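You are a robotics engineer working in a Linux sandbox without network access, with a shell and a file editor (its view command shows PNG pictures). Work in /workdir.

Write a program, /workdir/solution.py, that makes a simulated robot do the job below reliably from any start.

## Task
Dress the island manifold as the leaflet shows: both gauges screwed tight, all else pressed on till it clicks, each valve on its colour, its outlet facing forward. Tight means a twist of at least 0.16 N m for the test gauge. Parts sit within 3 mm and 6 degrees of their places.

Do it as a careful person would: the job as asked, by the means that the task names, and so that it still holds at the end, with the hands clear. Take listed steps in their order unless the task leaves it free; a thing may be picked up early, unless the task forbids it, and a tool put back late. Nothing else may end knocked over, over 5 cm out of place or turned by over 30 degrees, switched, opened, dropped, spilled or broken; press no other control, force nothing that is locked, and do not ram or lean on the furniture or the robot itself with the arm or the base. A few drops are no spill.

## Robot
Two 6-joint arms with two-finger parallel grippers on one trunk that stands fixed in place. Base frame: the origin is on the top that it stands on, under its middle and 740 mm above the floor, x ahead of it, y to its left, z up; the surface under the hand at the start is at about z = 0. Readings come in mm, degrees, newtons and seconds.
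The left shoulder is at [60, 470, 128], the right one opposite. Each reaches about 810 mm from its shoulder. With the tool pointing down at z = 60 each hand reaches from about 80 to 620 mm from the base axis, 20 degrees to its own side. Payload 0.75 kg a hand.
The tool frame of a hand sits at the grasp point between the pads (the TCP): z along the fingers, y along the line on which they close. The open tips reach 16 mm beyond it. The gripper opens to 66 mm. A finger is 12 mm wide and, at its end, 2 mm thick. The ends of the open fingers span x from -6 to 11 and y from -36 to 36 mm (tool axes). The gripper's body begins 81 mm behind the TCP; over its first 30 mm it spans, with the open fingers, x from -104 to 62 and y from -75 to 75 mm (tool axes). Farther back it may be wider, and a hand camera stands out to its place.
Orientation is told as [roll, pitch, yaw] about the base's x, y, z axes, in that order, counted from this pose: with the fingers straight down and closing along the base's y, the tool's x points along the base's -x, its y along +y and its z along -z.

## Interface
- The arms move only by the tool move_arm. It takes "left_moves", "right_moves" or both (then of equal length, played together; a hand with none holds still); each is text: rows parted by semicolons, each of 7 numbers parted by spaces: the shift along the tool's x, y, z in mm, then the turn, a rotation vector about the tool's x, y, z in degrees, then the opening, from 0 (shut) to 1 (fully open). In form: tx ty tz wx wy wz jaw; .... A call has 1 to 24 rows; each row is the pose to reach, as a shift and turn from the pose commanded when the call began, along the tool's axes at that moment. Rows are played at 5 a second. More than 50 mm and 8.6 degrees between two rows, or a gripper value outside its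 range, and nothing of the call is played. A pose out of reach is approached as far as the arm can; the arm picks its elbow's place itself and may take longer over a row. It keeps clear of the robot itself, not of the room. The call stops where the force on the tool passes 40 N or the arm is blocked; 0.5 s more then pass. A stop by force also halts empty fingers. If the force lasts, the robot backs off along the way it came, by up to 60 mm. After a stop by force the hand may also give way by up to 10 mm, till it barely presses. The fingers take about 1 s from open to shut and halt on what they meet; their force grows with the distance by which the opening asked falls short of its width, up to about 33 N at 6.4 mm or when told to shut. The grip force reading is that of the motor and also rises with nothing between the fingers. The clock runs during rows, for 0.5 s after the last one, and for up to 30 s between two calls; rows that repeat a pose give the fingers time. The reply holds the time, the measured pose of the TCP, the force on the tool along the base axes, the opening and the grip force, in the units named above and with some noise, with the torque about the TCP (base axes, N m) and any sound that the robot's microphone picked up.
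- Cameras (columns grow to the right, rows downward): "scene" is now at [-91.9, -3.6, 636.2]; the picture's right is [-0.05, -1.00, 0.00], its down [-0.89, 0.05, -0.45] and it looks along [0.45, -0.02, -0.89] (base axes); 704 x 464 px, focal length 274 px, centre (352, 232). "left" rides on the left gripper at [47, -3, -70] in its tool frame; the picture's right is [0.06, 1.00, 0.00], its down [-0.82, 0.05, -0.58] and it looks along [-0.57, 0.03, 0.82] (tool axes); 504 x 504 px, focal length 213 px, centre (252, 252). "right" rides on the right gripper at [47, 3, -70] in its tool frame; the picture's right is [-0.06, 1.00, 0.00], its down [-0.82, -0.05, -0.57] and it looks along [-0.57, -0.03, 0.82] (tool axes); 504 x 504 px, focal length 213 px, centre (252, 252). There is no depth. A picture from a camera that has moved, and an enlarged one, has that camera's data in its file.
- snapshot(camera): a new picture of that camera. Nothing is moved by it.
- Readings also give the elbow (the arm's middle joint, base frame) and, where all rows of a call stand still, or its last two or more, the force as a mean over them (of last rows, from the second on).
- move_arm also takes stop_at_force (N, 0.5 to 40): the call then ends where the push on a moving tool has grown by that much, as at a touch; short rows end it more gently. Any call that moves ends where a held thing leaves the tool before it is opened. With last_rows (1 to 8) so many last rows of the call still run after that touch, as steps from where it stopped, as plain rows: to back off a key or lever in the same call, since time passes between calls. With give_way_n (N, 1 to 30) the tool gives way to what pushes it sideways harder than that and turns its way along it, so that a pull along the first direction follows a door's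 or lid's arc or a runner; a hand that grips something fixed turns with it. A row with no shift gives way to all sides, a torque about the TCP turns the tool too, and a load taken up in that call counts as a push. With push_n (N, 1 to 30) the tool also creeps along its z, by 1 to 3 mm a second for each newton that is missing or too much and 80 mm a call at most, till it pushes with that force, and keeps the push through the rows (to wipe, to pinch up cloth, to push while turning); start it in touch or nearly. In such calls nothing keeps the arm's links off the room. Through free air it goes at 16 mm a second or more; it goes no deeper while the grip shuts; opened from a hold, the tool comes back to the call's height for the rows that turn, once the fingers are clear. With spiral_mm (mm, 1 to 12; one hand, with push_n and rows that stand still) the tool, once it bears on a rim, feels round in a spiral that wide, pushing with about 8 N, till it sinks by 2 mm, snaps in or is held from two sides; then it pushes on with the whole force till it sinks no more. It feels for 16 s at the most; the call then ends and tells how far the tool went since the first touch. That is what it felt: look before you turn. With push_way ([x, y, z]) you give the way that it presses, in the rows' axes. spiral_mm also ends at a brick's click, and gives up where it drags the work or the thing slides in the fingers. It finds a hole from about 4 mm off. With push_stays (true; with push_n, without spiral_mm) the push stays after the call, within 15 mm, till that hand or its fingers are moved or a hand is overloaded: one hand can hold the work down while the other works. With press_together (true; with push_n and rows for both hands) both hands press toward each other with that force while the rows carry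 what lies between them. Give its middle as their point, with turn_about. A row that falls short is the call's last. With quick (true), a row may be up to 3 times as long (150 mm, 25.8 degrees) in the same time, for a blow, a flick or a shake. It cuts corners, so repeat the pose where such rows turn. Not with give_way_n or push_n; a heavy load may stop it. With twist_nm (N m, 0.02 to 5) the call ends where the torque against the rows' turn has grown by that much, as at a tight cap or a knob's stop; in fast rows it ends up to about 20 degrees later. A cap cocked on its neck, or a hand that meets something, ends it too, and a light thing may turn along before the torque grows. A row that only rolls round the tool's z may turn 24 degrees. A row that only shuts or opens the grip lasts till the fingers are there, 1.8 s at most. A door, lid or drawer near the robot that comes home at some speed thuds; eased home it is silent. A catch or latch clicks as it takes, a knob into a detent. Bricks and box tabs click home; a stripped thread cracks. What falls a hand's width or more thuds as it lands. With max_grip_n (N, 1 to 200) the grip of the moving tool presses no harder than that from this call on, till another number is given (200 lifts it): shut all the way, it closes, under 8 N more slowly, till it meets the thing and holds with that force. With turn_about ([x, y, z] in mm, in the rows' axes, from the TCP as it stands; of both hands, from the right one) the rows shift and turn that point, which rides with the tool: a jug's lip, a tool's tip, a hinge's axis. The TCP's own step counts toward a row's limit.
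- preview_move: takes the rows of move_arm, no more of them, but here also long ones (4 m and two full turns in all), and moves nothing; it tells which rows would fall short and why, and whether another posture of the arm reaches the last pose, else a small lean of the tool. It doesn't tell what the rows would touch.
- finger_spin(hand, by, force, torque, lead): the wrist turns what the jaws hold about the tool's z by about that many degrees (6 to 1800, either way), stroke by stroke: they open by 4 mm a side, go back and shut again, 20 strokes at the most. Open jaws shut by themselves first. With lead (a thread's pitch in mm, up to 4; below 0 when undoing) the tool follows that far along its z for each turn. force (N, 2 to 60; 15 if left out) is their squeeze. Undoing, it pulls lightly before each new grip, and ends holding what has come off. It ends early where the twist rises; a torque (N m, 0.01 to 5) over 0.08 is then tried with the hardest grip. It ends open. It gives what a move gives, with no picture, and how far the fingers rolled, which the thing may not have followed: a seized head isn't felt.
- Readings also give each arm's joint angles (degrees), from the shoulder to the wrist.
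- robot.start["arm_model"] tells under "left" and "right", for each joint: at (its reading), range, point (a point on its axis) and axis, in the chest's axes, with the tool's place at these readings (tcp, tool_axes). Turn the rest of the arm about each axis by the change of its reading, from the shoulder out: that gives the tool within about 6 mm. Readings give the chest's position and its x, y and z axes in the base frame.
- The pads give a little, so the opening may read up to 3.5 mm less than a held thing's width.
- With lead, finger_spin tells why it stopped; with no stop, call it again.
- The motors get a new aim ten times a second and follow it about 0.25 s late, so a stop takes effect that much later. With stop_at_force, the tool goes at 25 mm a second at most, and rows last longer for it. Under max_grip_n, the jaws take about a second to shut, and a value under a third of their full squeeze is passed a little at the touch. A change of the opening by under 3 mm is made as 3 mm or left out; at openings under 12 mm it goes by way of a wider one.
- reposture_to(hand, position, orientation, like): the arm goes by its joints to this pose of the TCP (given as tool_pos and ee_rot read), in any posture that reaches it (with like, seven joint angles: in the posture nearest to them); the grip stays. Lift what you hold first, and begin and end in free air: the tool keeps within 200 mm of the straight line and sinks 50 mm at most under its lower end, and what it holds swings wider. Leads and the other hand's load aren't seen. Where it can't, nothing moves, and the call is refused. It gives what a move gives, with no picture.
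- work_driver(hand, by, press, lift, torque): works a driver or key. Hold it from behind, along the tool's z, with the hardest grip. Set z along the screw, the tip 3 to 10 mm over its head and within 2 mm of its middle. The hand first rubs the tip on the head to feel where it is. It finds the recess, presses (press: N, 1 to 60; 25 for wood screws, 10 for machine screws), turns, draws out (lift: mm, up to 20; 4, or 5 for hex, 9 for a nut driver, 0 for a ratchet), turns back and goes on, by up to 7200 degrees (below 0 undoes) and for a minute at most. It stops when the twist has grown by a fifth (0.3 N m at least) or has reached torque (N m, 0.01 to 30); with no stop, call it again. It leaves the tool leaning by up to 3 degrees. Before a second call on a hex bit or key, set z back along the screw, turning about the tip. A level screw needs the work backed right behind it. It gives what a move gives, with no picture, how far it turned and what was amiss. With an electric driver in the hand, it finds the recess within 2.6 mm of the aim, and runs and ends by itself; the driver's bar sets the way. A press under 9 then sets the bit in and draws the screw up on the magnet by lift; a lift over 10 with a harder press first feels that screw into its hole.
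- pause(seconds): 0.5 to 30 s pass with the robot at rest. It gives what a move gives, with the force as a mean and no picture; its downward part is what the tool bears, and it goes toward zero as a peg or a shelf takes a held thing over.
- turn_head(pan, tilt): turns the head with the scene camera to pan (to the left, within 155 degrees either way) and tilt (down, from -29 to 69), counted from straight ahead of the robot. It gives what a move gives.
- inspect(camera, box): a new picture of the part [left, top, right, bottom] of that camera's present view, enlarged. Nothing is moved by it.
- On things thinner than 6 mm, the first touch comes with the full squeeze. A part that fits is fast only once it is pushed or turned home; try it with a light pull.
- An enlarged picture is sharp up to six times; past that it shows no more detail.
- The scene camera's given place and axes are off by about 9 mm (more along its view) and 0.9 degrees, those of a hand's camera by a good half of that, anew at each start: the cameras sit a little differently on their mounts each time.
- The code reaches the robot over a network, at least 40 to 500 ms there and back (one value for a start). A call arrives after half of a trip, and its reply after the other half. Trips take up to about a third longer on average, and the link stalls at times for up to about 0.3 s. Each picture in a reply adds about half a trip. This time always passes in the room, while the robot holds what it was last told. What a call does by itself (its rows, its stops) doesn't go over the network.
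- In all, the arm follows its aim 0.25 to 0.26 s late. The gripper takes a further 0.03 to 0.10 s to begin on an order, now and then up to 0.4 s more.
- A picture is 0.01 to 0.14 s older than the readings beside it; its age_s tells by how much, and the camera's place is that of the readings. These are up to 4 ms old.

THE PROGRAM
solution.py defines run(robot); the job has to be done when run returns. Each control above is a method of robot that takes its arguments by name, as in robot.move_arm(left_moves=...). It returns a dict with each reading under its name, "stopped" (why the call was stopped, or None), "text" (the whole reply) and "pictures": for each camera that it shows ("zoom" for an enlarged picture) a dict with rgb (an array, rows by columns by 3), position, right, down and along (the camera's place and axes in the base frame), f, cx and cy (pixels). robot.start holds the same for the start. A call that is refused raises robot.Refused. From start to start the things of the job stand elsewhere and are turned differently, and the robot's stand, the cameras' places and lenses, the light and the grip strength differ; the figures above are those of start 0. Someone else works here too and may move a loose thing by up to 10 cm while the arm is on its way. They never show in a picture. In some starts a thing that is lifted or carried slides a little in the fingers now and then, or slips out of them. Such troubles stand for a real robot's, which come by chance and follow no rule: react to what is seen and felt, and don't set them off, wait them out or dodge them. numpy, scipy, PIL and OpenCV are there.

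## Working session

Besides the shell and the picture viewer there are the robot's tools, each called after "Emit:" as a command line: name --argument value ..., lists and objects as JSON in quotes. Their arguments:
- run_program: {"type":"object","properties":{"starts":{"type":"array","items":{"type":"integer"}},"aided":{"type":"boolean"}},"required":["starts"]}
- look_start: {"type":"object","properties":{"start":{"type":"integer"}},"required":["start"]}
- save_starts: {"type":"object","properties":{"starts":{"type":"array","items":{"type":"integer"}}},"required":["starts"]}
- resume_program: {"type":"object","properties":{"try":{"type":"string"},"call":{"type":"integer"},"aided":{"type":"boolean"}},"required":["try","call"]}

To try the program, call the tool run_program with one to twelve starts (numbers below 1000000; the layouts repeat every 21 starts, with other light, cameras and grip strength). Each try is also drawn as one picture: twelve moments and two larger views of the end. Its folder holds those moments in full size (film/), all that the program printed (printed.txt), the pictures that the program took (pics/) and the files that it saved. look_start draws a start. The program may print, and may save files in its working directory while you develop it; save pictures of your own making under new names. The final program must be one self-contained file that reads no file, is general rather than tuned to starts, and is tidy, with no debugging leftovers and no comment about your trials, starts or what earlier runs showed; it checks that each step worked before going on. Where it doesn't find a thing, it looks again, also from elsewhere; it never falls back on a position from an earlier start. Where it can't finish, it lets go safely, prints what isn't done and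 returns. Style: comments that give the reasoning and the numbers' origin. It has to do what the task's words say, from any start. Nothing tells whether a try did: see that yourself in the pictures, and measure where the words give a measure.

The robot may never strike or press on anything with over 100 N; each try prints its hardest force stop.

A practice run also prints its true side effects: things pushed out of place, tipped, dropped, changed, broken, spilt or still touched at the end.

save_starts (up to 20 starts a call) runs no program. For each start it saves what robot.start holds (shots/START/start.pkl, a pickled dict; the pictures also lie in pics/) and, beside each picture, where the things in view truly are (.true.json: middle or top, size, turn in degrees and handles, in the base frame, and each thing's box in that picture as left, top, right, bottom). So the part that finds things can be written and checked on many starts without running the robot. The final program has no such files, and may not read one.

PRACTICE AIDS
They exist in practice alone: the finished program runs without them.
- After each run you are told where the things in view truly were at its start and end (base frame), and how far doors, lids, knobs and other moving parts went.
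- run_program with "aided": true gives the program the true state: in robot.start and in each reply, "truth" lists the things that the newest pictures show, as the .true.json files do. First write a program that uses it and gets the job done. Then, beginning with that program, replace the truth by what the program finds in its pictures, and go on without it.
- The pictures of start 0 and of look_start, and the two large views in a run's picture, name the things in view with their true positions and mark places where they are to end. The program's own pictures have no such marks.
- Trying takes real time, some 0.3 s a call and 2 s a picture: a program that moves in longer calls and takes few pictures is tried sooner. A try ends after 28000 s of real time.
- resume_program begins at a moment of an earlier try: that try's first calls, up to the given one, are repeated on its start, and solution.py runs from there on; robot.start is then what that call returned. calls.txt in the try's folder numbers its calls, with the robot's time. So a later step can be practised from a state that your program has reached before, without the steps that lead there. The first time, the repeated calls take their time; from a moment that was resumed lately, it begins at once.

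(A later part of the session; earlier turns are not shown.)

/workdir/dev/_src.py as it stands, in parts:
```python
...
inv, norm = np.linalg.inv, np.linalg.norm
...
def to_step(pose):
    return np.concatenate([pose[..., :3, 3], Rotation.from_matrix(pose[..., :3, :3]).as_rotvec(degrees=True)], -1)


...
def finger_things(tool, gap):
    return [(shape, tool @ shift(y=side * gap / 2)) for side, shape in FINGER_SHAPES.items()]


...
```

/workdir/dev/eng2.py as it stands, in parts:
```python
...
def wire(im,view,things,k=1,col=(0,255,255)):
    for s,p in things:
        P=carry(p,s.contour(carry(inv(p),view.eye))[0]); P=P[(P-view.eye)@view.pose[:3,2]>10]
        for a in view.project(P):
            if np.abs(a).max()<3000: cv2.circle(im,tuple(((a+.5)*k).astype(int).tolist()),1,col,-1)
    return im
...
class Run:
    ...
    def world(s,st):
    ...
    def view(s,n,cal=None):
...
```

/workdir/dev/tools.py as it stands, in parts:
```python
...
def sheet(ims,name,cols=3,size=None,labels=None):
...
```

```bash
cd /workdir/src; cat h_measure.py i_find.py; cd ../dev; cat build.py rec.py x_survey.py eng2.py t_det.py
```

```text
# --------------------------------------------------------------------------------------------------
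# Measuring the manifold, and by it the errors of the arms and the cameras.
# --------------------------------------------------------------------------------------------------


def search_bench(view, points, materials, signs, around, reach, turn, step):
    """The pose within reach mm and turn degrees of around at which the points have their materials (sign -1: have not)."""
    shifts = grid(span(reach, step), span(reach, step), [0])[:, None]
    best = []
    for yaw in span(turn, step / 3):
        votes = np.sum(signs * evidence(view, carry(around @ rot_z(yaw), points) + shifts, materials)[0], 1)
        best.append((votes.max(), shift(*shifts[votes.argmax(), 0]) @ around @ rot_z(yaw)))
    return max(best, key=lambda found: found[0])[1]


def search_turn(view, pose, turn):
    """The manifold's rough pose in the view of a camera that may be turned by up to so many degrees."""
    points, materials, _ = skin(MANIFOLD, carry(inv(pose), view.eye), 70)
    turns = view.pose @ from_step(grid([0], [0], [0], *[span(turn, 1.75)] * 3)) @ inv(view.pose)
    return turns[evidence(view, carry(turns @ pose, points), materials)[0].sum(1).argmax()] @ pose


def fit_manifold(world, view, pose, reaches, sigma=(15, 15, 15, 5, 5, 5)):
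    """The manifold's pose as this view has it."""
    fitted = [(part.kind.shape, inv(world.manifold) @ part.pose) for part in world.parts if part.seat]
    load = [(part.kind.shape, part.hand.tool @ part.grip) for part in world.parts if part.hand]
    return fit_edges([(MANIFOLD, SAME)], pose, [view], placed(fitted, pose) + load, pose @ shift(z=50), sigma, reaches)


def find_manifold(world):
    """Roughly, from the head: its place is known to a centimetre only."""
    whole = world.look_scene()
    pose = shift(330)                                       # the middle of where both arms reach
    for reach, turn, step in ((200, 30, 10), (12, 4, 3)):
        points, materials, _ = skin(MANIFOLD, carry(inv(pose), whole.eye), 50)
        pose = search_bench(whole, points, materials, 1, pose, reach, turn, step)
    close = world.look_scene(carry(pose, (0, 0, 40)), (250, 140))
    fit = fit_edges([(MANIFOLD, SAME)], pose, [close], [], pose, (15, 15, 8, 1, 1, 4), (8, 4, 2, 1.5))
    if fit.share < 0.4:
        raise Trouble("the manifold is not in sight")
    return close, fit.pose


def find_leaflet(world):
    whole = world.look_scene()
    others = [(MANIFOLD, world.manifold)]
    whole.cover(others + whole.screens)
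    # White things stand behind it too, so its outline counts: white just inside of its sides and foot, none outside.
    rim = np.r_[grid((-235, -220, -200, -185, 185, 200, 220, 235), range(15, 240, 25)), grid(range(-180, 181, 20), (-25, -10, 10, 25))]
    inside = (np.abs(rim[:, 0]) < 210) & (rim[:, 1] > 0)
    points = carry(LEAFLET_SHEET, np.c_[0 * rim[:, 0], rim])
    pose = search_bench(whole, points, WHITE, np.where(inside, 1, -1), world.manifold @ shift(220), 150, 24, 10)
    return fit_edges([(LEAFLET, SAME)], pose, [whole], others, pose, (20, 20, 0.1, 0.1, 0.1, 8), (20, 10, 6, 4)).pose


def flat(pose):
    return shift(*pose[:2, 3]) @ rot_z(bearing(*pose[:2, 0]))


def looking_at(arm, target, distance, yaw, tilt=0.0, roll=0.0):
    """Tool poses whose camera has target in the middle of its picture; at yaw 0 it looks away from the shoulder."""
    x, y, z = np.moveaxis(np.asarray(target, float), -1, 0)
    outward = bearing(x - arm.shoulder[0, 3], y - arm.shoulder[1, 3])
    return (shift(x, y, z) @ rot_z(outward + yaw) @ rot_y(-tilt) @ rot_x(roll) @ rot_y(180)
            @ shift(*np.moveaxis(-np.multiply.outer(distance, arm.mount[:3, 2]) - arm.mount[:3, 3], -1, 0)))


def stations(world, arm, count):
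    """Joint angles from which the hand sees the manifold, spread as widely as can be over all joints."""
    x, y, distance, yaw, tilt, roll = grid((-40, 60), (-20, 60, 140), (230, 290), range(-150, 151, 30), (-24, -8, 10), (-18, 0, 18)).T
    target = carry(world.manifold, np.c_[x, y * arm.side, 50 + 0 * x])
    tools = looking_at(arm, target, distance, yaw, tilt, roll)
    joints = arm.joints_at(tools)
    # The arm is not measured yet and may be 25 mm from where it reads.
    joints = joints[(joint_room(joints) > 6) & (tools[:, 2, 3] > 160) & (tools[:, 2, 2] < -0.85)]
    joints = joints[world.room(arm, joints, world.solids(), FULL_GAP) >= 30]
    spread = joints / joints.std(0)
    chosen = [norm(spread - spread.mean(0), axis=1).argmin()]
    while len(chosen) < count:
        chosen.append(norm(spread[:, None] - spread[chosen], axis=2).min(1).argmax())
    return sorted(joints[chosen], key=lambda station: station[5])


def adjust(world, sightings):
    """Solve for the manifold's place, the joints' offsets and the cameras' mounts; returns each sighting's misfit."""
    # What to expect of them, from the robot's description: the manifold, then joints and mount of each arm.
    sigma = np.r_[30, 30, 5, [1.5, 1.5, 1.5, 2.5, 2.5, 2.5, 4, 4, 4, 0.4, 0.4, 0.4] * 2]
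    first = world.manifold

    def misfits(values):
        world.manifold = first @ shift(*values[:2]) @ rot_z(values[2])
        for arm, own in zip(world.arms, values[3:].reshape(2, 12)):
            arm.offsets, arm.mount = own[:6], arm.given_mount @ from_step(own[6:])
        poses = [inv(world.manifold) @ view.arm.tool_at(view.read + view.arm.offsets) @ view.arm.mount @ seen for view, seen in sightings]
        # Flexing that offsets can't express leaves about 0.7 mm and 0.25 degrees.
        return to_step(shift(z=-50) @ np.array(poses) @ shift(z=50)) / (0.7, 0.7, 0.7, 0.25, 0.25, 0.25)

    solved = least_squares(lambda scaled: np.r_[misfits(scaled * sigma).ravel(), scaled], np.zeros(27), loss="soft_l1", f_scale=2)
    return np.sqrt(np.mean(misfits(solved.x * sigma) ** 2, 1))


def register(world, view, seen):
    """Correct a view's pose, given where it has the manifold."""
    fix = world.manifold @ inv(seen)
    view.pose = fix @ view.pose
    view.screens = [(shape, pose if shape is STAND else fix @ pose) for shape, pose in view.screens]


def calibrate(world):
    """Returns the hands' views, which also show what lies close to the manifold."""
    close, seen = find_manifold(world)
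    world.manifold = flat(seen)
    world.leaflet = find_leaflet(world)
    sightings = []
    for arm in world.arms:
        good = 0
        for station in stations(world, arm, 7):
            world.travel(arm, station)
            view = world.look(arm)
            fit = fit_manifold(world, view, search_turn(view, world.manifold, 7), (12, 6, 3, 1.5))
            if fit.share > 0.45 and fit.count > 150:
                sightings.append((view, inv(view.pose) @ fit.pose))
                adjust(world, sightings)
                good += 1
        world.park(arm)
        if good < 4:
            raise Trouble(f"the {arm.name} hand doesn't see the manifold well")
    world.scene_fix = world.manifold @ inv(seen) @ world.scene_fix
    world.leaflet = find_leaflet(world)
    for view, seen in sightings:
        register(world, view, view.pose @ seen)
    return [view for view, _ in sightings]
# --------------------------------------------------------------------------------------------------
# Finding the loose parts.
# --------------------------------------------------------------------------------------------------


def upright(pose):
    return pose[2, 2] > 0.97


def in_block(kind, pose):
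    return kind in (RED_PIPE, BLUE_PIPE) and upright(pose)


def on_bench(place):
    """Within the arms' reach, on the bench that they stand on."""
    return -120 < place[0] < 720 and abs(place[1]) < 650


def part_skin(kind, pose, view):
    points, materials, area = skin_in_view(kind.shape, pose, view)
    free = points[:, 2] > (BLOCK_TOP if in_block(kind, pose) else -np.inf)
    return points[free], materials[free], area


def support(kind, pose, view, reach=0.0, step=1.0):
    """Slide the part over the bench by up to reach. At the best place: the mm2 that speak for it, those in sight, the pose."""
    points, materials, area = part_skin(kind, pose, view)
    shifts = grid(span(reach, step), span(reach, step), [0])
    votes, shows = evidence(view, points + shifts[:, None], materials)
    best = np.argmax(votes.sum(1) - 0.05 * norm(shifts, axis=1))
    return votes[best].sum() * area, shows[best].sum() * area, shift(*shifts[best]) @ pose


def patches(view, material):
    """The middle pixels of patches of that material which no known thing accounts for."""
    covered = cv2.dilate(np.isfinite(view.depth).astype(np.uint8), np.ones((2, 2))).repeat(4, 0).repeat(4, 1)
    mask = (LIKELIEST[view.bins] == material) & (EVIDENCE[material, view.bins] > 0.5) & (covered[:view.size[1], :view.size[0]] == 0)
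    _, _, stats, middles = cv2.connectedComponentsWithStats(cv2.morphologyEx(mask.astype(np.uint8), cv2.MORPH_OPEN, np.ones((2, 2))))
    places = view.on_level(middles, 20)
    # The smallest mark is a valve's band seen end on, the largest a gauge's dial.
    return [middle for middle, place, area in zip(middles[1:], places[1:], stats[1:, 4])
            if on_bench(place) and area > 12 and 50 < area / view.per_mm(place) ** 2 < 3500]


def explain(kind, view, pixel, material, rests):
    """The pose, among the ways to rest, in which the part has that material at the pixel and suits the picture best."""
    tries = []
    for rest in rests:
        for yaw in range(0, 360, 20) if kind.outlet or abs(rest[2, 2]) < 0.97 else [0]:
            pose = shift(*view.on_level(pixel[None], (rest @ kind.middle)[2, 3])[0, :2]) @ rot_z(yaw) @ rest
            points, materials, _ = part_skin(kind, pose, view)
            if np.any(materials == material):
                mark = points[materials == material].mean(0)
                tries.append(support(kind, shift(*(view.on_level(pixel[None], mark[2])[0] - mark)) @ pose, view, 10, 5))
    if not tries:
        return None
    pose = max(tries, key=lambda found: found[0])[2]
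    middle = shift(*(pose @ kind.middle)[:2, 3])
    tries = [support(kind, middle @ rot_z(yaw) @ inv(middle) @ pose, view, 4, 2) for yaw in (0, -7, 7, -14, 14)]
    return max(tries, key=lambda found: found[0])


def fit_resting(kind, pose, views, others, reaches, lean=1.5):
    """Fit a part that rests on something: free to slide and turn, but hardly to rise or lean."""
    frame = shift(*(pose @ kind.middle)[:3, 3])
    if in_block(kind, pose):
        others = others + [(BLOCK, shift(*pose[:2, 3]))]
    return fit_edges([(kind.shape, SAME)], pose, views, others, frame, (8, 8, 2, lean, lean, 12), reaches)


class Candidate:
    """A part that one view suggests, weighed in all views."""

    def __init__(self, kind, pose, views):
        self.kind, self.pose = kind, pose
        self.weigh(views)

    def weigh(self, views):
        place = (self.pose @ self.kind.middle)[:3, 3]
        views = [view for view in views if view.holds(view.project(place), -20)]
        speaks, shows = np.array([support(self.kind, self.pose, view, 3, 3)[:2] for view in views] + [(0, 1)]).T
        sharpness = np.array([min(view.per_mm(place), 1.5) for view in views] + [1])
        self.views = [views[i] for i in np.argsort(-speaks[:-1] * sharpness[:-1])[:3] if speaks[i] > 0]
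        self.share = np.sum(speaks * sharpness) / np.sum(shows * sharpness)
        self.area = speaks.max()


def missing(world):
    counts = {kind: sum(seat.kind is kind for seat in SEATS) - sum(part.kind is kind for part in world.parts) for kind in KINDS}
    return [kind for kind, count in counts.items() if count > 0]


def place_block(world):
    """The block is of the bench's colour, so it is placed by the two pipes in it."""
    feet = [part.pose[:3, 3] for part in world.parts if in_block(part.kind, part.pose) and not part.seat and not part.hand]
    if len(feet) == 2:
        world.block = shift(*np.mean(feet, 0)[:2]) @ rot_z(bearing(*(feet[0] - feet[1])[:2]) + 90)


def detect(world, views, unusual=False):
    """Add those of the missing parts that the views show."""
    for view in views:
        view.uncover()
        view.cover(world.things(*world.parts) + view.screens)
        view.cover([(part.kind.shape, part.pose) for part in world.parts], 30)
    # A cap looks much like a piece of a valve, so the first round only takes what accounts for more than a cap can.
    for least, view in itertools.product((600, 150), views):
        candidates, wanted = [], missing(world)
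        for material in {mark for kind in wanted for mark in kind.marks}:
            for pixel, kind in itertools.product(patches(view, material), wanted):
                found = material in kind.marks and explain(kind, view, pixel, material, kind.rests[:None if unusual else kind.usual])
                if found and found[0] > max(least, 0.3 * found[1]):
                    candidates.append(Candidate(kind, found[2], views))
        # The part that accounts for most goes first, and hides its pixels from the smaller ones that might be a piece of it.
        for candidate in sorted(candidates, key=lambda candidate: -candidate.area * candidate.share):
            candidate.weigh(views)
            if candidate.kind in missing(world) and candidate.share > 0.35 and candidate.area * candidate.share > least:
                fit = fit_resting(candidate.kind, candidate.pose, candidate.views, world.things(), (5, 3, 2))
                core = grid([0], [0], np.linspace(8, candidate.kind.length - 8, 5), [0])
                overlap = clearance(carry_balls(fit.pose[None], core), [solid for solid in world.solids()])[0] + 30 * in_block(candidate.kind, fit.pose) * (world.block is not None)
                debug(candidate, fit, overlap)
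                if fit.share > 0.35 and fit.count > 30 and overlap > 2:
                    world.parts.append(Part(candidate.kind, fit.pose))
                    place_block(world)
                    for other in views:
                        other.cover([(candidate.kind.shape, fit.pose)], 30)


def scene_tiles(world):
    """The bench as the head sees it, enlarged about three times."""
    return [world.look_scene(np.array([x, y, 0.0]), (250, 180)) for x in (130, 450) for y in (400, 0, -400)]


def lookout(world, arm, target, yaws=range(-150, 151, 30), distance=240):
    """The nearest free joint angles from which the hand looks steeply down on target; None if there are none."""
    yaw, tilt = grid(yaws, (-30, -15, 0, 15)).T
    tools = looking_at(arm, target, distance, yaw, tilt)
    joints = arm.joints_at(tools)
    free = (joint_room(joints) > 3) & (world.room(arm, joints, world.solids(), FULL_GAP) > TRAVEL_ROOM + 4)
    cost = np.abs(tilt + 30) + 0.2 * np.abs(joints[:, 5] - arm.joints[5])
    return joints[free][cost[free].argmin()] if free.any() else None


def survey(world, views=(), near=None):
    """Look for the missing parts: from the head, then with the hands wherever the head's sight is blocked."""
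    for arm in world.arms:
        world.park(arm)
    views = scene_tiles(world) + list(views)
    detect(world, views)
    round_manifold = carry(world.manifold, [(130, 120, 0), (130, -120, 0), (0, 270, 0), (0, -270, 0), (0, 70, 0), (0, -70, 0)])
    beside = [(x, side * y, 0) for x, y in ((500, 330), (300, 520), (20, 150)) for side in (1, -1)]
    for target in np.r_[[] if near is None else [near], round_manifold, beside] if near is not None else np.r_[round_manifold, beside]:
        if not missing(world):
            break
        arm = world.arms[int(target[1] < 0)]
        station = lookout(world, arm, target)
        if station is not None:
            world.travel(arm, station)
            views.insert(0, world.look(arm))
            detect(world, views[:1])
import sys,glob,os
def source(): return '\n\n\n'.join(open(f).read().strip('\n') for f in sorted(glob.glob('/workdir/src/*.py')))+'\n'
if __name__=='__main__':
    s=source()
    for f in sys.argv[1:]: s+='\n\n'+open('/workdir/dev/'+f).read()
    compile(s,'solution.py','exec'); open('/workdir/solution.py','w').write(s); print(len(s.split('\n')),'lines')


# ---- dev recorder
import pickle, time, traceback
LOG=[]; TRACE=[]
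class Rec:
    def __init__(s,r): s.r=r; s.start=r.start; s.Refused=r.Refused; s.n=0; s.t=r.start['time']; s.np=0
    def __getattr__(s,name):
        def f(**k):
            r=getattr(s.r,name)(**k); s.n+=1; s.t=r.get('time',s.t)
            e={a:b for a,b in r.items() if a!='pictures'}
            e['pics']={c:{a:b for a,b in p.items() if a!='rgb'} for c,p in r.get('pictures',{}).items()}
            s.np+=len(e['pics'])
            e.update(n=s.n,name=name,args=k,tag=''); LOG.append(e); return r
        return f
REC=None
def trace(tag,**k): TRACE.append(dict(tag=tag,n=REC.n,t=REC.t,cpu=time.process_time(),**k))
def state(w):
    nm=lambda a:a.name if a else None
    return dict(arms={a.name:{k:v for k,v in a.__dict__.items() if k!='robot'} for a in w.arms},
        world={k:v for k,v in w.__dict__.items() if k in('manifold','leaflet','block','wood','scene_fix')},
        parts=[dict(kind=p.kind.name,pose=p.pose,seat=SEATS.index(p.seat) if p.seat else None,hand=nm(p.hand),grip=p.grip) for p in w.parts])
_view=World.view
def _v(self,camera,picture,pose,screens):
    v=_view(self,camera,picture,pose,screens); v.n=REC.n; trace('view',camera=camera,pose=pose,state=pickle.loads(pickle.dumps(state(self)))); return v
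World.view=_v
_run=run
def run(robot):
    global REC
    REC=Rec(robot); t0=time.time()
    try: _run(REC)
    except Exception: print(traceback.format_exc()[-900:])
    finally:
        pickle.dump(LOG,open('log.pkl','wb')); pickle.dump(TRACE,open('trace.pkl','wb'))
        pickle.dump({k:(v if k!='pictures' else {c:{a:b for a,b in p.items() if a!='rgb'} for c,p in v.items()}) for k,v in robot.start.items()},open('start.pkl','wb'))
        print('calls',REC.n,'pics',REC.np,'sim %.0f'%REC.t,'cpu %.0f'%time.process_time(),'real %.0f'%(time.time()-t0))
def debug(c,f,o): trace('cand',kind=c.kind.name,pose=f.pose,ev=c.share,area=c.area,share=f.share,count=f.count,ovl=o)
def run(robot):
    w=World(robot)
    for a in w.arms: w.park(a)
    for a in w.arms: w.look(a)
    global fit_manifold
    f0=fit_manifold
    def f1(*a,**k):
        f=f0(*a,**k); trace('man',pose=f.pose,share=f.share,count=f.count); return f
    fit_manifold=f1
    views=calibrate(w)
    survey(w,views)
    print('missing',[k.name for k in missing(w)])
    ps=[p for p in w.parts]
    for a in w.arms:
        for p in [p for p in ps if p.place[1]*a.side>0][::2]:
            st=lookout(w,a,p.place,distance=170)
            if st is not None: w.travel(a,st); w.look(a)
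        w.park(a)
    trace('end',state=state(w))
import sys,time,pickle,glob,json,os
sys.path.insert(0,'/workdir/dev')
import build
exec(compile(build.source(),'/workdir/dev/_src.py','exec')); open('/workdir/dev/_src.py','w').write(build.source())
from tools import *
np.set_printoptions(suppress=True,precision=2,linewidth=170)
class Shot:
    def __init__(s,k): s.start=pickle.load(open(f'/workdir/shots/{k}/start.pkl','rb'))
    def snapshot(s,camera): return s.start
    def inspect(s,camera,box): return {'pictures':{'zoom':s.start['pictures']['scene']}}
def show(view,k=1):
    im=np.clip(view.colour*150,0,255).astype(np.uint8)
    return cv2.resize(im,None,fx=k,fy=k,interpolation=cv2.INTER_CUBIC)
def overlay(view,things,others=[],k=2,reach=3,im=None):
    im=show(view,k) if im is None else im
    P,n,m=expected_edges(things,view,others)
    if len(P):
        u=view.project(P); o=find_edges(view,u,n,m,reach)
        for a,b in zip(u,o): cv2.circle(im,tuple(((a+.5)*k*16-8).astype(int).tolist()),14,(0,255,0) if abs(b)<1.3 else ((255,0,255) if np.isfinite(b) else (0,255,255)),-1,cv2.LINE_AA,4)
    return im
def wire(im,view,things,k=1,col=(0,255,255)):
    for s,p in things:
        P=carry(p,s.contour(carry(inv(p),view.eye))[0]); P=P[(P-view.eye)@view.pose[:3,2]>10]
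        for a in view.project(P):
            if np.abs(a).max()<3000: cv2.circle(im,tuple(((a+.5)*k).astype(int).tolist()),1,col,-1)
    return im
KN={k.name:k for k in KINDS}
def kind_of(n):
    n=n.replace(' banded','').replace('test ','').replace('water hammer ','').replace(' supply','').replace('brass stop end','cap')
    return KN.get(n)
class Run:
    def __init__(s,d):
        s.d=d=d if '/' in d else glob.glob(f'/workdir/runs/{d}')[0]
        s.L=load(d); s.T=pickle.load(open(d+'/trace.pkl','rb')); s.start=pickle.load(open(d+'/start.pkl','rb'))
        s.views=[t for t in s.T if t['tag']=='view']; s.byn={t['n']:t for t in s.views}
    def world(s,st):
        w=World.__new__(World); w.robot=None; w.arms=[]
        for n,d in st['arms'].items():
            a=Arm.__new__(Arm); a.__dict__.update(d); w.arms.append(a)
        w.__dict__.update(st['world']); w.parts=[]
        for d in st['parts']:
            p=Part(KN[d['kind']],d['pose']); p.grip=d['grip']; p.seat=None if d['seat'] is None else SEATS[d['seat']]
            p.hand=next((a for a in w.arms if a.name==d['hand']),None); w.parts.append(p)
        return w
    def pic(s,n):
        p=dict(list(s.L[n-1]['pics'].values())[0]); p['rgb']=np.array(Image.open(p['file']).convert('RGB')); return p
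    def view(s,n,cal=None):
        t=s.byn[n]; w=s.world(t['state']); p=s.pic(n); cam=t['camera']
        if cal is not None:
            for a,b in zip(w.arms,cal.arms): a.offsets,a.mount=b.offsets,b.mount
            w.scene_fix,w.manifold,w.leaflet=cal.scene_fix,cal.manifold,cal.leaflet
        class R:
            def snapshot(self,camera): return {'pictures':{camera:p}}
        w.robot=R()
        v=w.look_scene() if cam=='scene' else w.look(w.arms[cam=='right']); v.w=w; v.n=n; v.cam=cam; v.rgb=p['rgb']; return v
    def truth(s):
        th={}
        for e in [s.start]+s.L:
            for t in e.get('truth') or []: th[(t['name'],tuple(t['centre']))]=t
        return list(th.values())
def truth_poses(t):
    k=kind_of(t['name']); x,y,z=t['centre']
    if 'valve' in k.name: return [shift(x,y)@rot_z(t['yaw'])@r@shift(-7.4,0,1) for r in k.rests[:2]]
    if k is ARRESTER: return [shift(x,y)@rot_z(t['yaw'])@k.rests[0]]
    return [shift(x,y)@k.rests[0]]
from eng2 import *
import eng2
def survey_views(r):
    W=r.world(r.T[-1]['state']); W.parts=[]; W.block=None; man={t['n']:t for t in r.T if t['tag']=='man'}
    ns=[t['n'] for t in r.views if t['n']>max(man) and t['camera']=='scene']; V=[r.view(n,W) for n in ns[1:] if r.byn[n]['state']['parts']==[]][-6:]
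    for n in man:
        v=r.view(n,W); register(W,v,v.pose@inv(r.byn[n]['pose'])@man[n]['pose']); V.append(v)
    return W,V
def shot_truth(k):
    th={}
    for f in glob.glob(f'/workdir/shots/{k}/pics/*.true.json'):
        for t in json.load(open(f))['things']: th[(t['name'],tuple(t['centre']))]=t
    return [t for t in th.values() if kind_of(t['name'])]
if __name__=='__main__':
  for name in sys.argv[2:]:
    r=Run(name); W,V=survey_views(r); T=shot_truth(int(name.split('start')[1])%21); good=[]
    def debug(c,f,o):
        p=(f.pose@c.kind.middle)[:3,3]; d=[(norm(p[:2]-t['centre'][:2]),t['name']) for t in T]
        ok=(kind_of(min(d)[1]) is c.kind and min(d)[0]<16) or (c.kind is CAP and min(d)[0]>55)
        if ok: good.append((c.share,f.share,c.area))
        if not ok or min(c.share,f.share)<float(sys.argv[1]): print('  %-15s'%c.kind.name,p.round(0),'ev %.2f area %4.0f edge %.2f/%d ovl %.0f'%(c.share,c.area,f.share,f.count,o),'ok' if ok else '%.0f %s'%min(d))
    eng2.debug=debug; t=time.time(); detect(W,V); print(name,'missing',[k.name for k in missing(W)],'%.1f s'%(time.time()-t),np.mean(good,0),flush=True)
    pickle.dump(dict(parts=[(p.kind.name,p.pose) for p in W.parts],manifold=W.manifold,leaflet=W.leaflet),open(r.d+'/parts.pkl','wb'))
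```

View /workdir/start0/pics/000_scene.png

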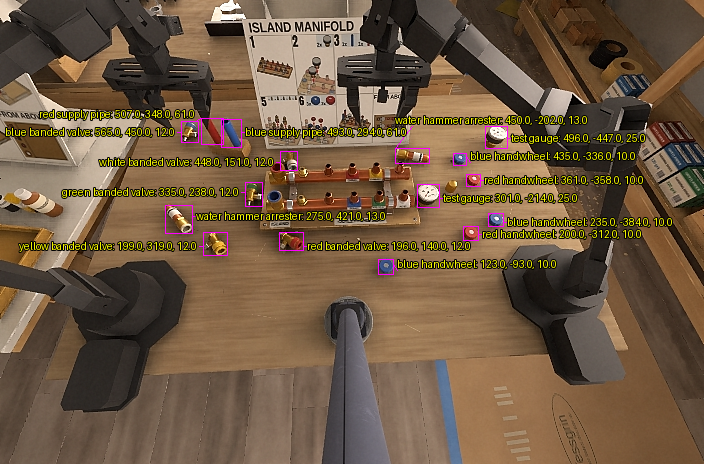

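```bash
cd /workdir; ls pics | head -80; ls shots; cat dev/tools.py; cat dev/e12.py dev/e13.py dev/lib1.py
```

```text
a.png
b.png
c.png
lay0.png
lay1.png
lay2.png
lay3.png
layouts.png
leaf.png
parts.png
0
1
10
11
12
13
14
15
16
17
18
19
2
3
4
5
6
7
8
9
import pickle, glob, numpy as np, os
from PIL import Image, ImageDraw
def load(run):
    d=glob.glob(f'/workdir/runs/{run:03d}_*')[0] if isinstance(run,int) else run
    L=pickle.load(open(d+'/log.pkl','rb'))
    fs=sorted([f for f in glob.glob(d+'/pics/*.png') if int(os.path.basename(f).split('_')[0])>0],key=lambda f:int(os.path.basename(f).split('_')[0])); k=0
    for e in L:
        for c,p in e['pics'].items(): p['file']=fs[k]; k+=1
    return L
def pics(L,tag=None):
    out=[]
    for e in L:
        for c,p in e['pics'].items():
            if tag is None or e['tag']==tag:
                p['rgb']=np.array(Image.open(p['file']).convert('RGB')); p['e']=e; out.append(p)
    return out
def sheet(ims,name,cols=3,size=None,labels=None):
    ims=[Image.open(i).convert('RGB') if isinstance(i,str) else (Image.fromarray(i) if isinstance(i,np.ndarray) else i) for i in ims]
    if size: ims=[i.resize((size,round(i.height*size/i.width)),Image.LANCZOS) for i in ims]
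    w=max(i.width for i in ims); h=max(i.height for i in ims)
    W=Image.new('RGB',(w*cols,h*((len(ims)+cols-1)//cols)))
    for k,i in enumerate(ims):
        W.paste(i,((k%cols)*w,(k//cols)*h)); ImageDraw.Draw(W).text(((k%cols)*w+3,(k//cols)*h+3),str(labels[k] if labels else k),fill='yellow')
    W.save('/workdir/pics/'+name+'.png')
def roll(b,h,a,dz=0,step=24,**k):
    n=int(np.ceil(abs(a)/step))
    r=b.call('move_arm',**{h+'_moves':';'.join('0 0 %f 0 0 %f %f'%(dz*i/n,a*i/n,b.jaw[h]) for i in range(1,n+1))},**k); b.cmd[h]=b.cmd[h]@T(rz(a),(0,0,dz)); return r
def run(robot):
    b=resumed(robot); h='left'; t=down(man(-42,90,72+42),-50)
    def rep(tag):
        r=b.last; s=b.call('snapshot',camera=h); g=[x for x in s['truth'] if 'gauge' in x['name'] and x['centre'][1]>0]
        print(tag,'t%.0f'%r['time'],(b.now(h)[:3,3]-t[:3,3]).round(1),r[h+'_joint angles'][6],'F',r[h+'_force'],'T',r[h+'_wrist_torque'][2],r[h+'_finger_gap'],[(x['centre'],x['yaw']) for x in g],[l for l in r['text'].split('\n') if l.startswith(('stop','heard'))])
    try:
        b.move(h,up(b.cmd[h],3),jaw=.92,hold=1); rep('open')
        q=q6(b.last,h)[5]; roll(b,h,-(160-q)); rep('back')
        for k in range(3):
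            b.move(h,jaw=0,hold=1); rep('shut')
            r=roll(b,h,300,1.5,twist_nm=.1); rep('turn')
            if r['stopped']: break
            b.move(h,jaw=.92,hold=1); roll(b,h,-300)
        for k in range(14):
            r=roll(b,h,8,step=4); rep('fine')
    finally: b.save()
def roll(b,h,a,dz=0,step=24,**k):
    n=int(np.ceil(abs(a)/step))
    r=b.call('move_arm',**{h+'_moves':';'.join('0 0 %f 0 0 %f %f'%(dz*i/n,a*i/n,b.jaw[h]) for i in range(1,n+1))},**k); b.cmd[h]=b.cmd[h]@T(rz(a),(0,0,dz)); return r
def run(robot):
    b=resumed(robot); h='left'; t=down(man(-42,90,72+42),-50)
    def rep(tag):
        r=b.last; s=b.call('snapshot',camera=h); g=[x for x in s['truth'] if 'gauge' in x['name'] and x['centre'][1]>0]
        print(tag,'t%.0f'%r['time'],(b.now(h)[:3,3]-t[:3,3]).round(1),r[h+'_joint angles'][6],'F',r[h+'_force'],'T',r[h+'_wrist_torque'][2],r[h+'_finger_gap'],[(x['centre'],x['yaw']) for x in g],[l for l in r['text'].split('\n') if l.startswith(('stop','heard'))])
    try:
        b.move(h,jaw=0,hold=1); rep('shut'); n=0
        for k in range(20):
            r=roll(b,h,15,step=5); rep('fine')
            n+=r[h+'_wrist_torque'][2]>.3
            if n>3: break
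    finally: b.save()
CAL={'left':np.array([1.34,.31,-.16,-3.43,.02,1.17]),'right':np.array([1.18,.5,-.56,-1.93,.27,-.18])}
TM=T(rz(-.06),(318.28,10.8,0))
def man(x,y,z): return (TM@[x,y,z,1])[:3]
def readp(h,t): return fk(h,ik(h,t)-CAL[h])
def truep(h,t): return fk(h,ik(h,t)+CAL[h])
def down(p,yaw=0,tilt=0): return T(rz(yaw)@ry(-tilt)@DOWN,p)
def up(t,dz,dx=0,dy=0): t=t.copy(); t[:3,3]+=(dx,dy,dz); return t
class B1(Bot):
    def now(s,h): return truep(h,pose(s.last,h))
    def sync(s,h): s.cmd[h]=pose(s.last,h)
    def far(s,h,t): s.rep(h,readp(h,t)); s.off=getattr(s,'off',{}); s.off[h]=np.zeros(6)
    def go(s,h,t,n=0,**k):
        q=ik(h,t)-CAL[h]
        r=s.move(h,fk(h,q+s.off[h]),**k)
        for i in range(n):
            e=q-ik(h,pose(s.last,h)); s.off[h]=s.off[h]+e
            B=np.array([.5,-1.6,-1.4,.6,1,1])
            s.move(h,fk(h,q+s.off[h]+B),hold=1); r=s.move(h,fk(h,q+s.off[h]),hold=1)
        if r['stopped']: s.sync(h)
        return r
    def say(s,h,tag,ref=None):
        r=s.last; t=s.now(h)
        x=[l for l in r['text'].split('\n') if not l.startswith(('left','right','chest','head','time'))]
        print(s.n,tag,'t%.0f'%r['time'],np.round(t[:3,3]-(0 if ref is None else ref[:3,3]),1),np.round(rv(t[:3,:3]@(DOWN if ref is None else ref[:3,:3]).T),1),'F',r[h+'_force'],'gap',r[h+'_finger_gap'],r[h+'_gripper_force'],x)
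    def snap(s,h,tag): s.call('snapshot',camera=h,tag=tag)
    def zoom(s,p,tag,half=40):
        c=s.r.start['pictures']['scene']; v=(np.asarray(p)-c['position'])@np.array([c['right'],c['down'],c['along']]).T
        u,w=c['cx']+c['f']*v[0]/v[2],c['cy']+c['f']*v[1]/v[2]
        s.call('inspect',camera='scene',box=[int(u-1.5*half),int(w-half),int(u+1.5*half),int(w+half)],tag=tag)
    def pick(s,h,t,tag,lift=80,open_=.8,**k):
        s.far(h,up(t,100)); s.go(h,up(t,40),jaw=open_,n=2); s.snap(h,tag+'_pre'); s.go(h,t,step=15,hold=1); s.say(h,tag+' at',t)
        s.move(h,jaw=0,hold=2,**k); s.say(h,tag+' shut',t); s.go(h,up(t,lift),step=15); s.say(h,tag+' up',t); s.snap(h,tag+'_held')
def frame(z,x,p):
    z=np.array(z,float); z/=np.linalg.norm(z); x=np.array(x,float); x-=z*(x@z); x/=np.linalg.norm(x); return T(np.array([x,np.cross(z,x),z]).T,p)
def along(t,d): return t@T(None,(0,0,d))
def press(b,h,t,tag,n=14,lim=33):
    for k in range(n):
        r=b.go(h,up(t,4-4*k),hold=1); b.say(h,'down',t)
        if r[h+'_force'][2]>lim or r['stopped'] or 'heard' in r['text']: break
    b.snap(h,tag+'_in'); b.zoom(t[:3,3],tag+'_in')
def release(b,h,t,tag,jaw=.6):
    q=ik(h,pose(b.last,h)); b.move(h,fk(h,q+b.off[h]),hold=1)
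    b.move(h,jaw=jaw,hold=2); b.say(h,'open',t); b.go(h,up(t,50)); b.snap(h,tag+'_done'); b.zoom(t[:3,3],tag+'_done')
K=np.array([5,6.5,6.5,1.5,1.35,1.])
def jac(h,q):
    p=fk(h,q)[:3,3]; return np.array([(fk(h,q+e*1e-3)[:3,3]-p)/rad(1e-3)/1000 for e in np.eye(6)])
def force(b,h,t,F,tag):
    t=t.copy(); t[2,3]=b.now(h)[2,3]; q=ik(h,t)-CAL[h]
    r=b.move(h,fk(h,q+b.off[h]+jac(h,q)@[0,0,-F]/K),step=3,hold=2); b.say(h,tag+' F%d'%F,t)
    if r['stopped']: b.sync(h)
    return 'heard' in r['text'] or r['stopped']
def where(b,cam,name,near,tag='where'):
    r=b.call('snapshot',camera=cam,tag=tag)
    c=min([np.array(t['centre'],float) for t in r['truth'] if t['name']==name],key=lambda c:np.linalg.norm(c[:2]-near[:2])); print('  truth',name,c); return c
```

View /workdir/pics/leaf.png

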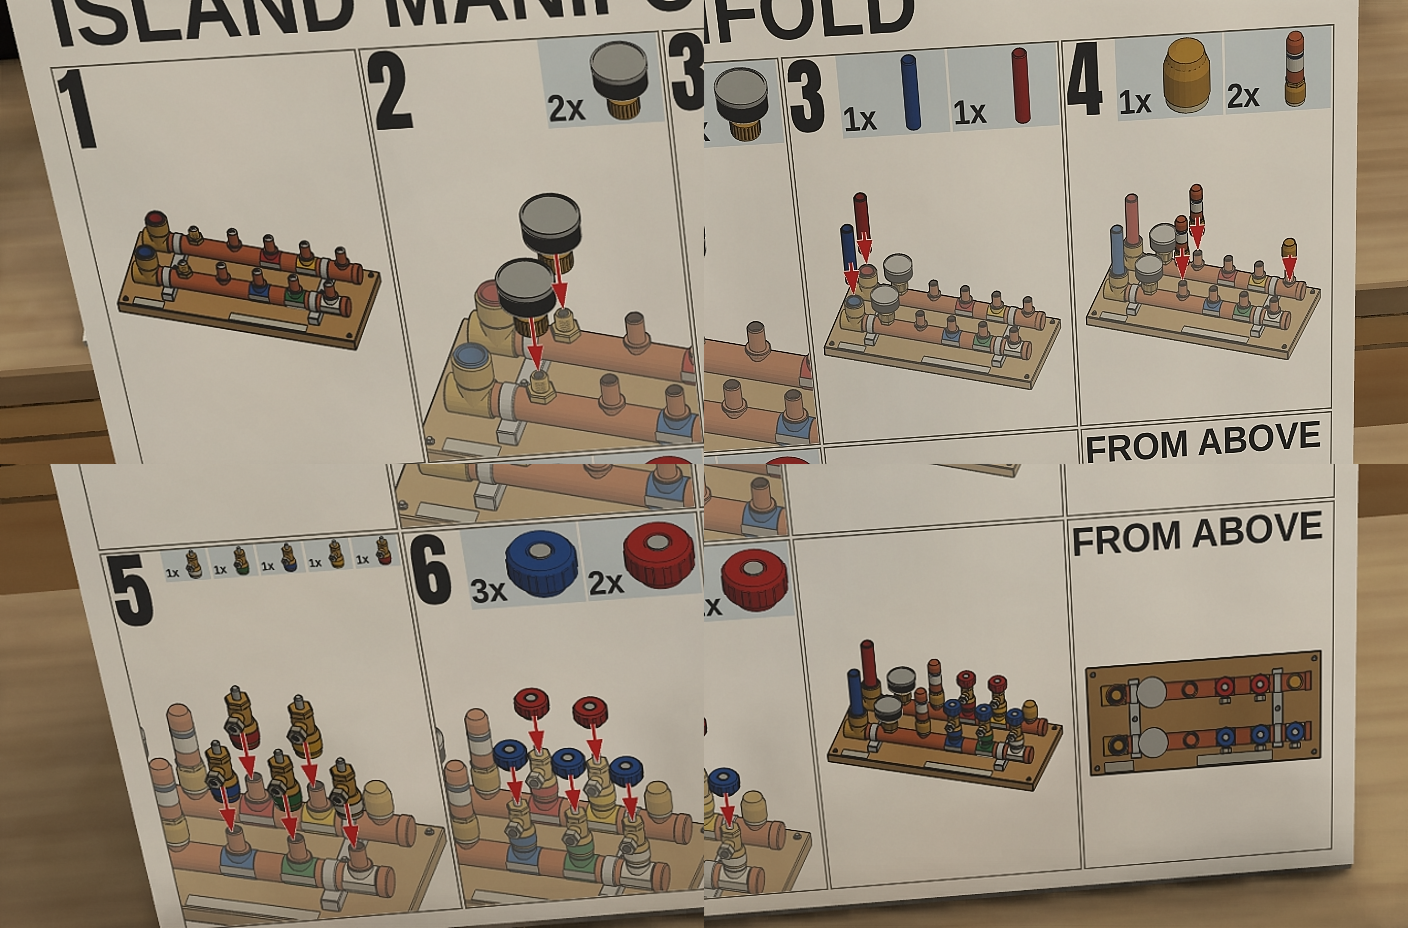

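View /workdir/pics/layouts.png

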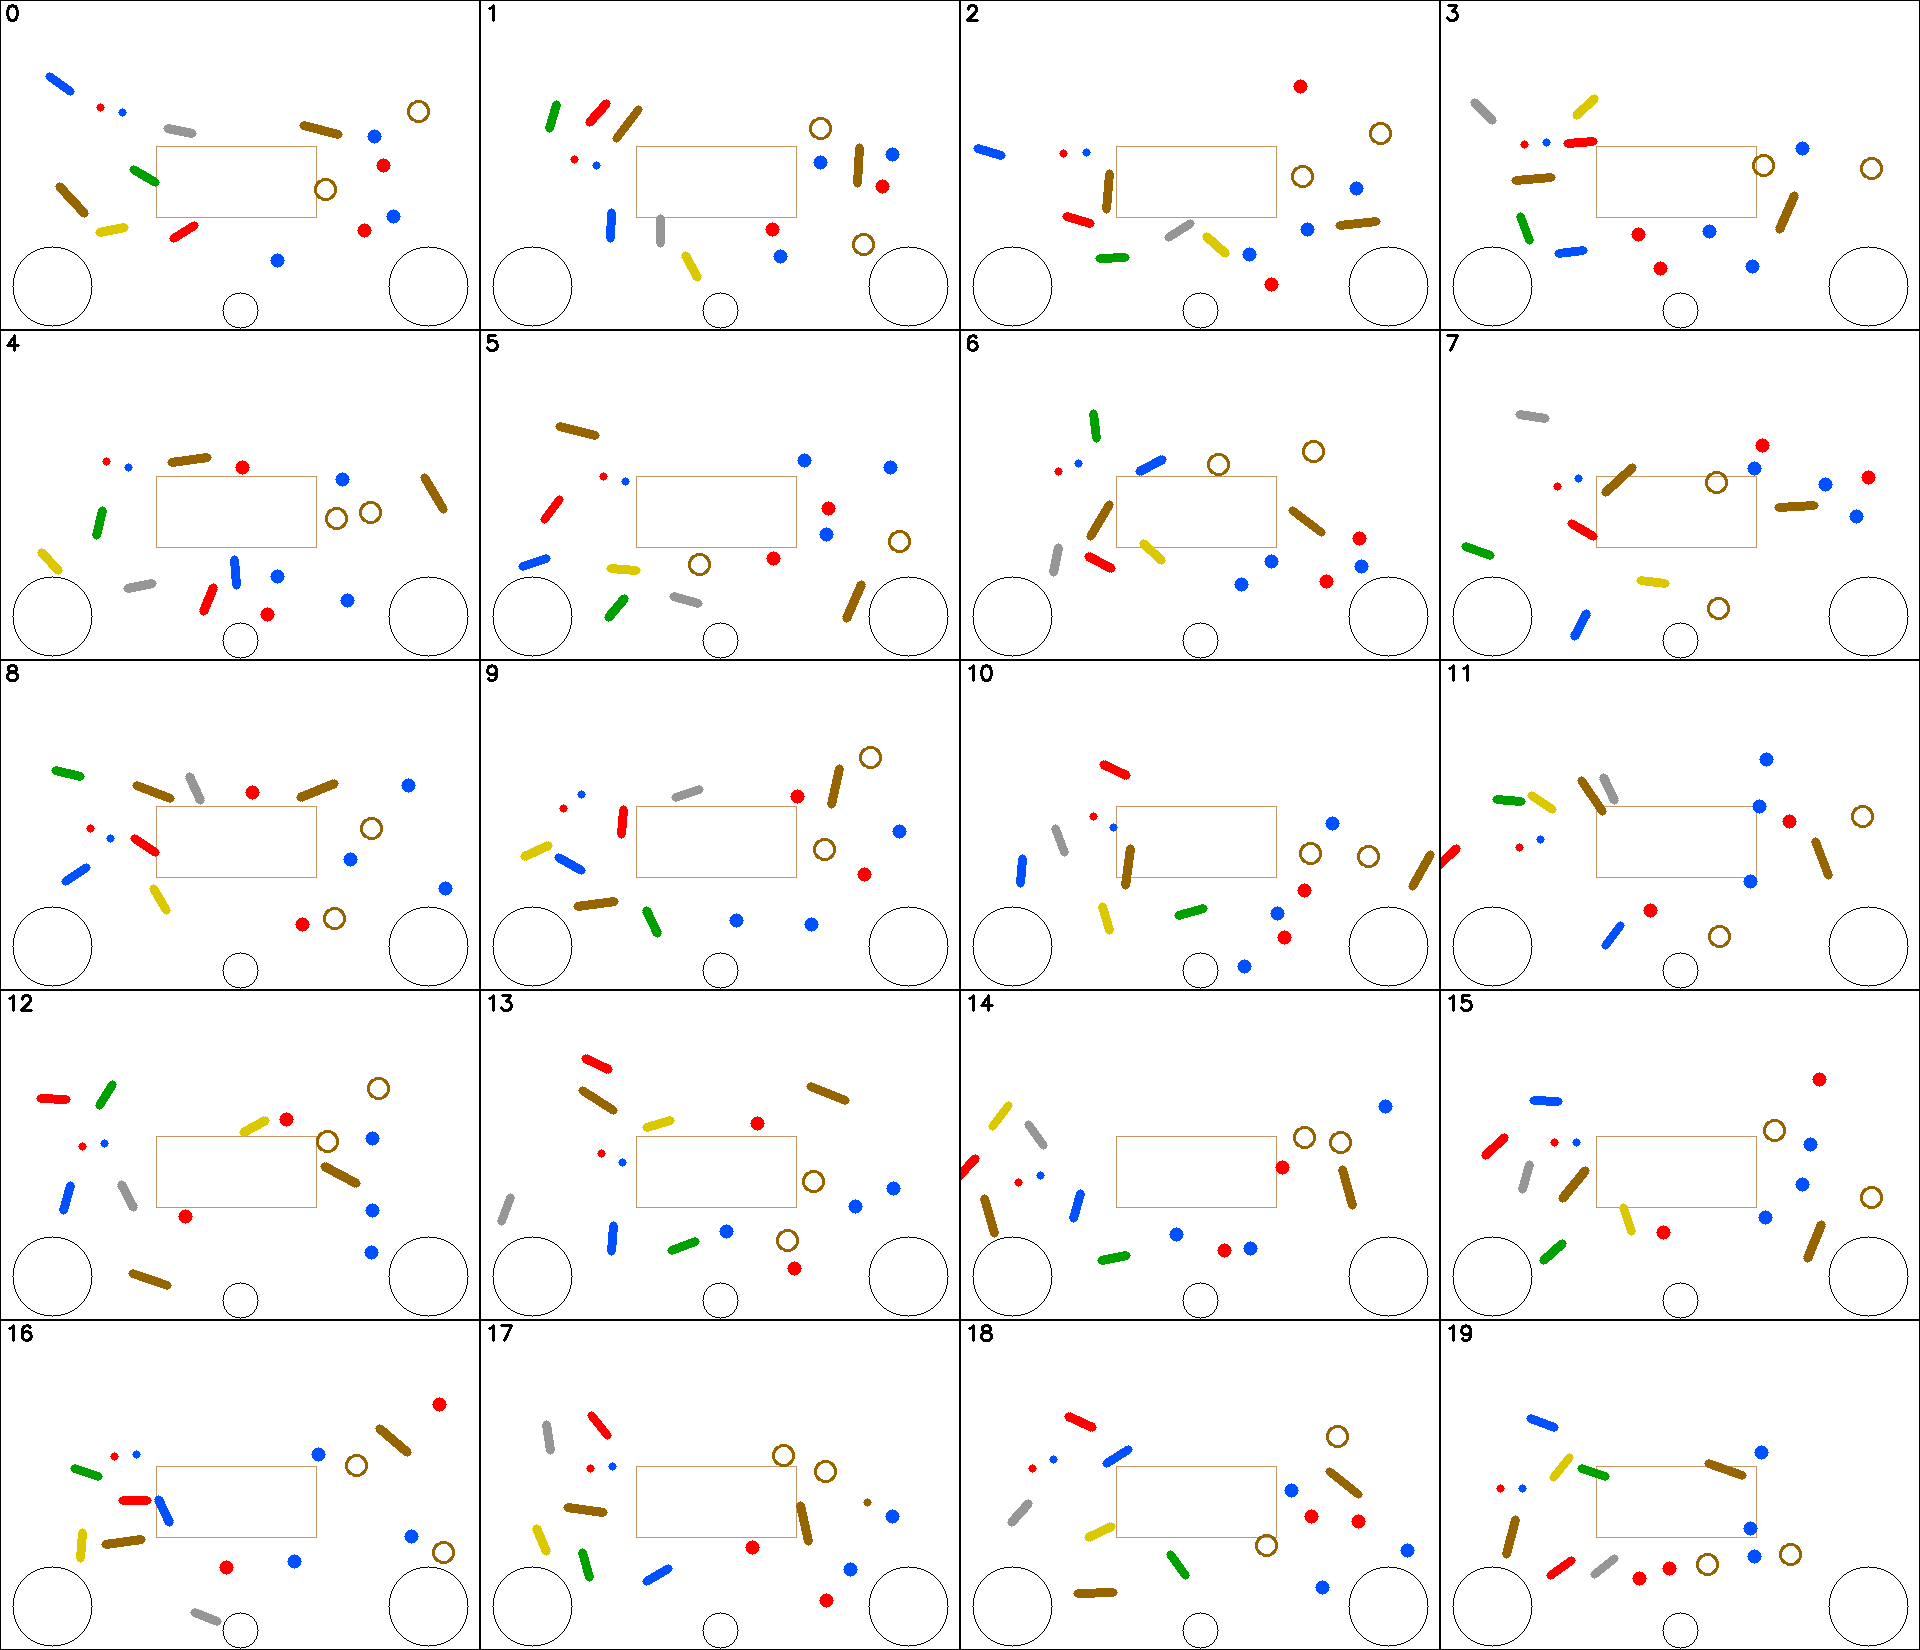

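```bash
cd /workdir/dev; export OMP_NUM_THREADS=1 OPENBLAS_NUM_THREADS=1; cat > t13.py <<'E'
from eng2 import *
ims=[];lab=[]
for d in sorted(glob.glob('/workdir/runs/019_*')+glob.glob('/workdir/runs/020_*')):
    r=Run(d); W=r.world(r.T[-1]['state'])
    for t in r.views[:2]:
        v=r.view(t['n'],W); a=W.arms[v.cam=='right']
        print(d[-11:],v.cam,to_step(inv(a.given_mount)@a.mount).round(1),a.offsets.round(1),v.focal)
        im=cv2.resize(v.rgb,None,fx=2,fy=2,interpolation=cv2.INTER_CUBIC)
        wire(im,v,finger_things(v.tool,66),2)
        ims.append(im[380:700,200:810]); lab.append(d[-11:]+v.cam)
sheet(ims[:12],'a',3,labels=lab)
E
python3 t13.py
```

```text
019_start10 left [ 3.5 -2.6 -0.7 -0.  -0.1 -0.2] [-0.4 -0.2  0.5  0.9 -1.1 -1.1] 212.9
019_start10 right [ 1.4  3.1 -3.1 -0.  -0.1 -0.1] [ 0.1  0.1 -0.2  0.1 -0.4 -0.1] 212.9
/019_start2 left [-2.3 -0.8 -7.4  0.1  0.2  0.2] [ 0.3  0.1 -0.  -0.2 -0.1  2.4] 212.9
/019_start2 right [-4.7 -2.5  0.3  0.4 -0.1  0. ] [-0.4  0.1  0.1  1.4 -0.9  1.1] 212.9
/019_start3 left [-7.3 -0.2 -1.4 -0.1  0.2  0.1] [-0.1  0.1  0.2 -0.5 -1.6 -4.1] 212.9
/019_start3 right [-2.7  1.1 10.6 -0.2  0.2  0.1] [-2.  -0.1 -0.3  3.3  1.8  0.1] 212.9
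/020_start0 left [ 1.1  0.8 -2.3 -0.1  0.1 -0. ] [-0.7  0.3  0.2  3.   0.8 -2.3] 212.9
/020_start0 right [ 0.4  1.3 -6.1 -0.1  0.   0.1] [ 0.2  0.2 -0.3  0.6 -0.2  3.7] 212.9
020_start12 left [  3.8  -5.  -14.2  -0.   -0.2  -0.1] [-0.2  0.1  0.5  2.2 -0.3  1.6] 212.9
020_start12 right [-0.8 -0.4  0.7  0.   0.4  0.3] [-2.4 -0.5  0.3  7.2  0.2 -0. ] 212.9
020_start16 left [-2.6 -0.9 -1.2  0.2 -0.1 -0.1] [-1.1  0.1  0.2  3.1  0.3 -2.4] 212.9
020_start16 right [ 1.5 -0.6  7.6  0.1  0.1  0.2] [-0.9 -0.1  0.1  3.   0.7  4.4] 212.9
020_start19 left [ 0.9  0.3  5.2 -0.2  0.2  0.1] [ 1.1  0.1 -0.1 -2.6 -0.9 -0.3] 212.9
020_start19 right [ 0.3 -0.8  0.7 -0.1  0.1 -0. ] [ 0.8  0.6 -0.4 -2.2 -1.5 -3.1] 212.9
/020_start4 left [-3.8 -0.3  5.4 -0.1 -0.5 -0.1] [1.  0.1 0.1 0.1 2.1 5.2] 212.9
/020_start4 right [-6.9  9.9  8.5 -0.2  0.1  0.1] [ 1.3  0.2  0.2 -1.1 -2.  -0.5] 212.9
/020_start6 left [ 0.4 -0.7  6.7 -0.4 -0.   0. ] [-0.4  0.1 -0.3 -1.1 -3.9  2.5] 212.9
/020_start6 right [ 5.   2.9  5.5  0.3 -0.5 -0.5] [-1.1 -0.3  0.8 -0.2 -0.8 -2.3] 212.9
/020_start7 left [-0.3  0.1  0.3  0.1  0.1  0.1] [ 0.6  0.2 -0.2 -0.9  0.2  2. ] 212.9
/020_start7 right [ 1.4  0.  -2.9 -0.5  0.2  0.1] [ 0.2  0.1 -0.2 -0.5 -0.4 -0.4] 212.9
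/020_start8 left [-6.7  0.6 18.4  0.6 -0.2 -0.1] [-0.3  0.   0.1  0.5 -0.6 -0.2] 212.9
/020_start8 right [-4.2  2.1  5.7 -0.3  0.1  0. ] [ 0.2 -0.   0.3 -0.3 -1.5 -2.7] 212.9
```

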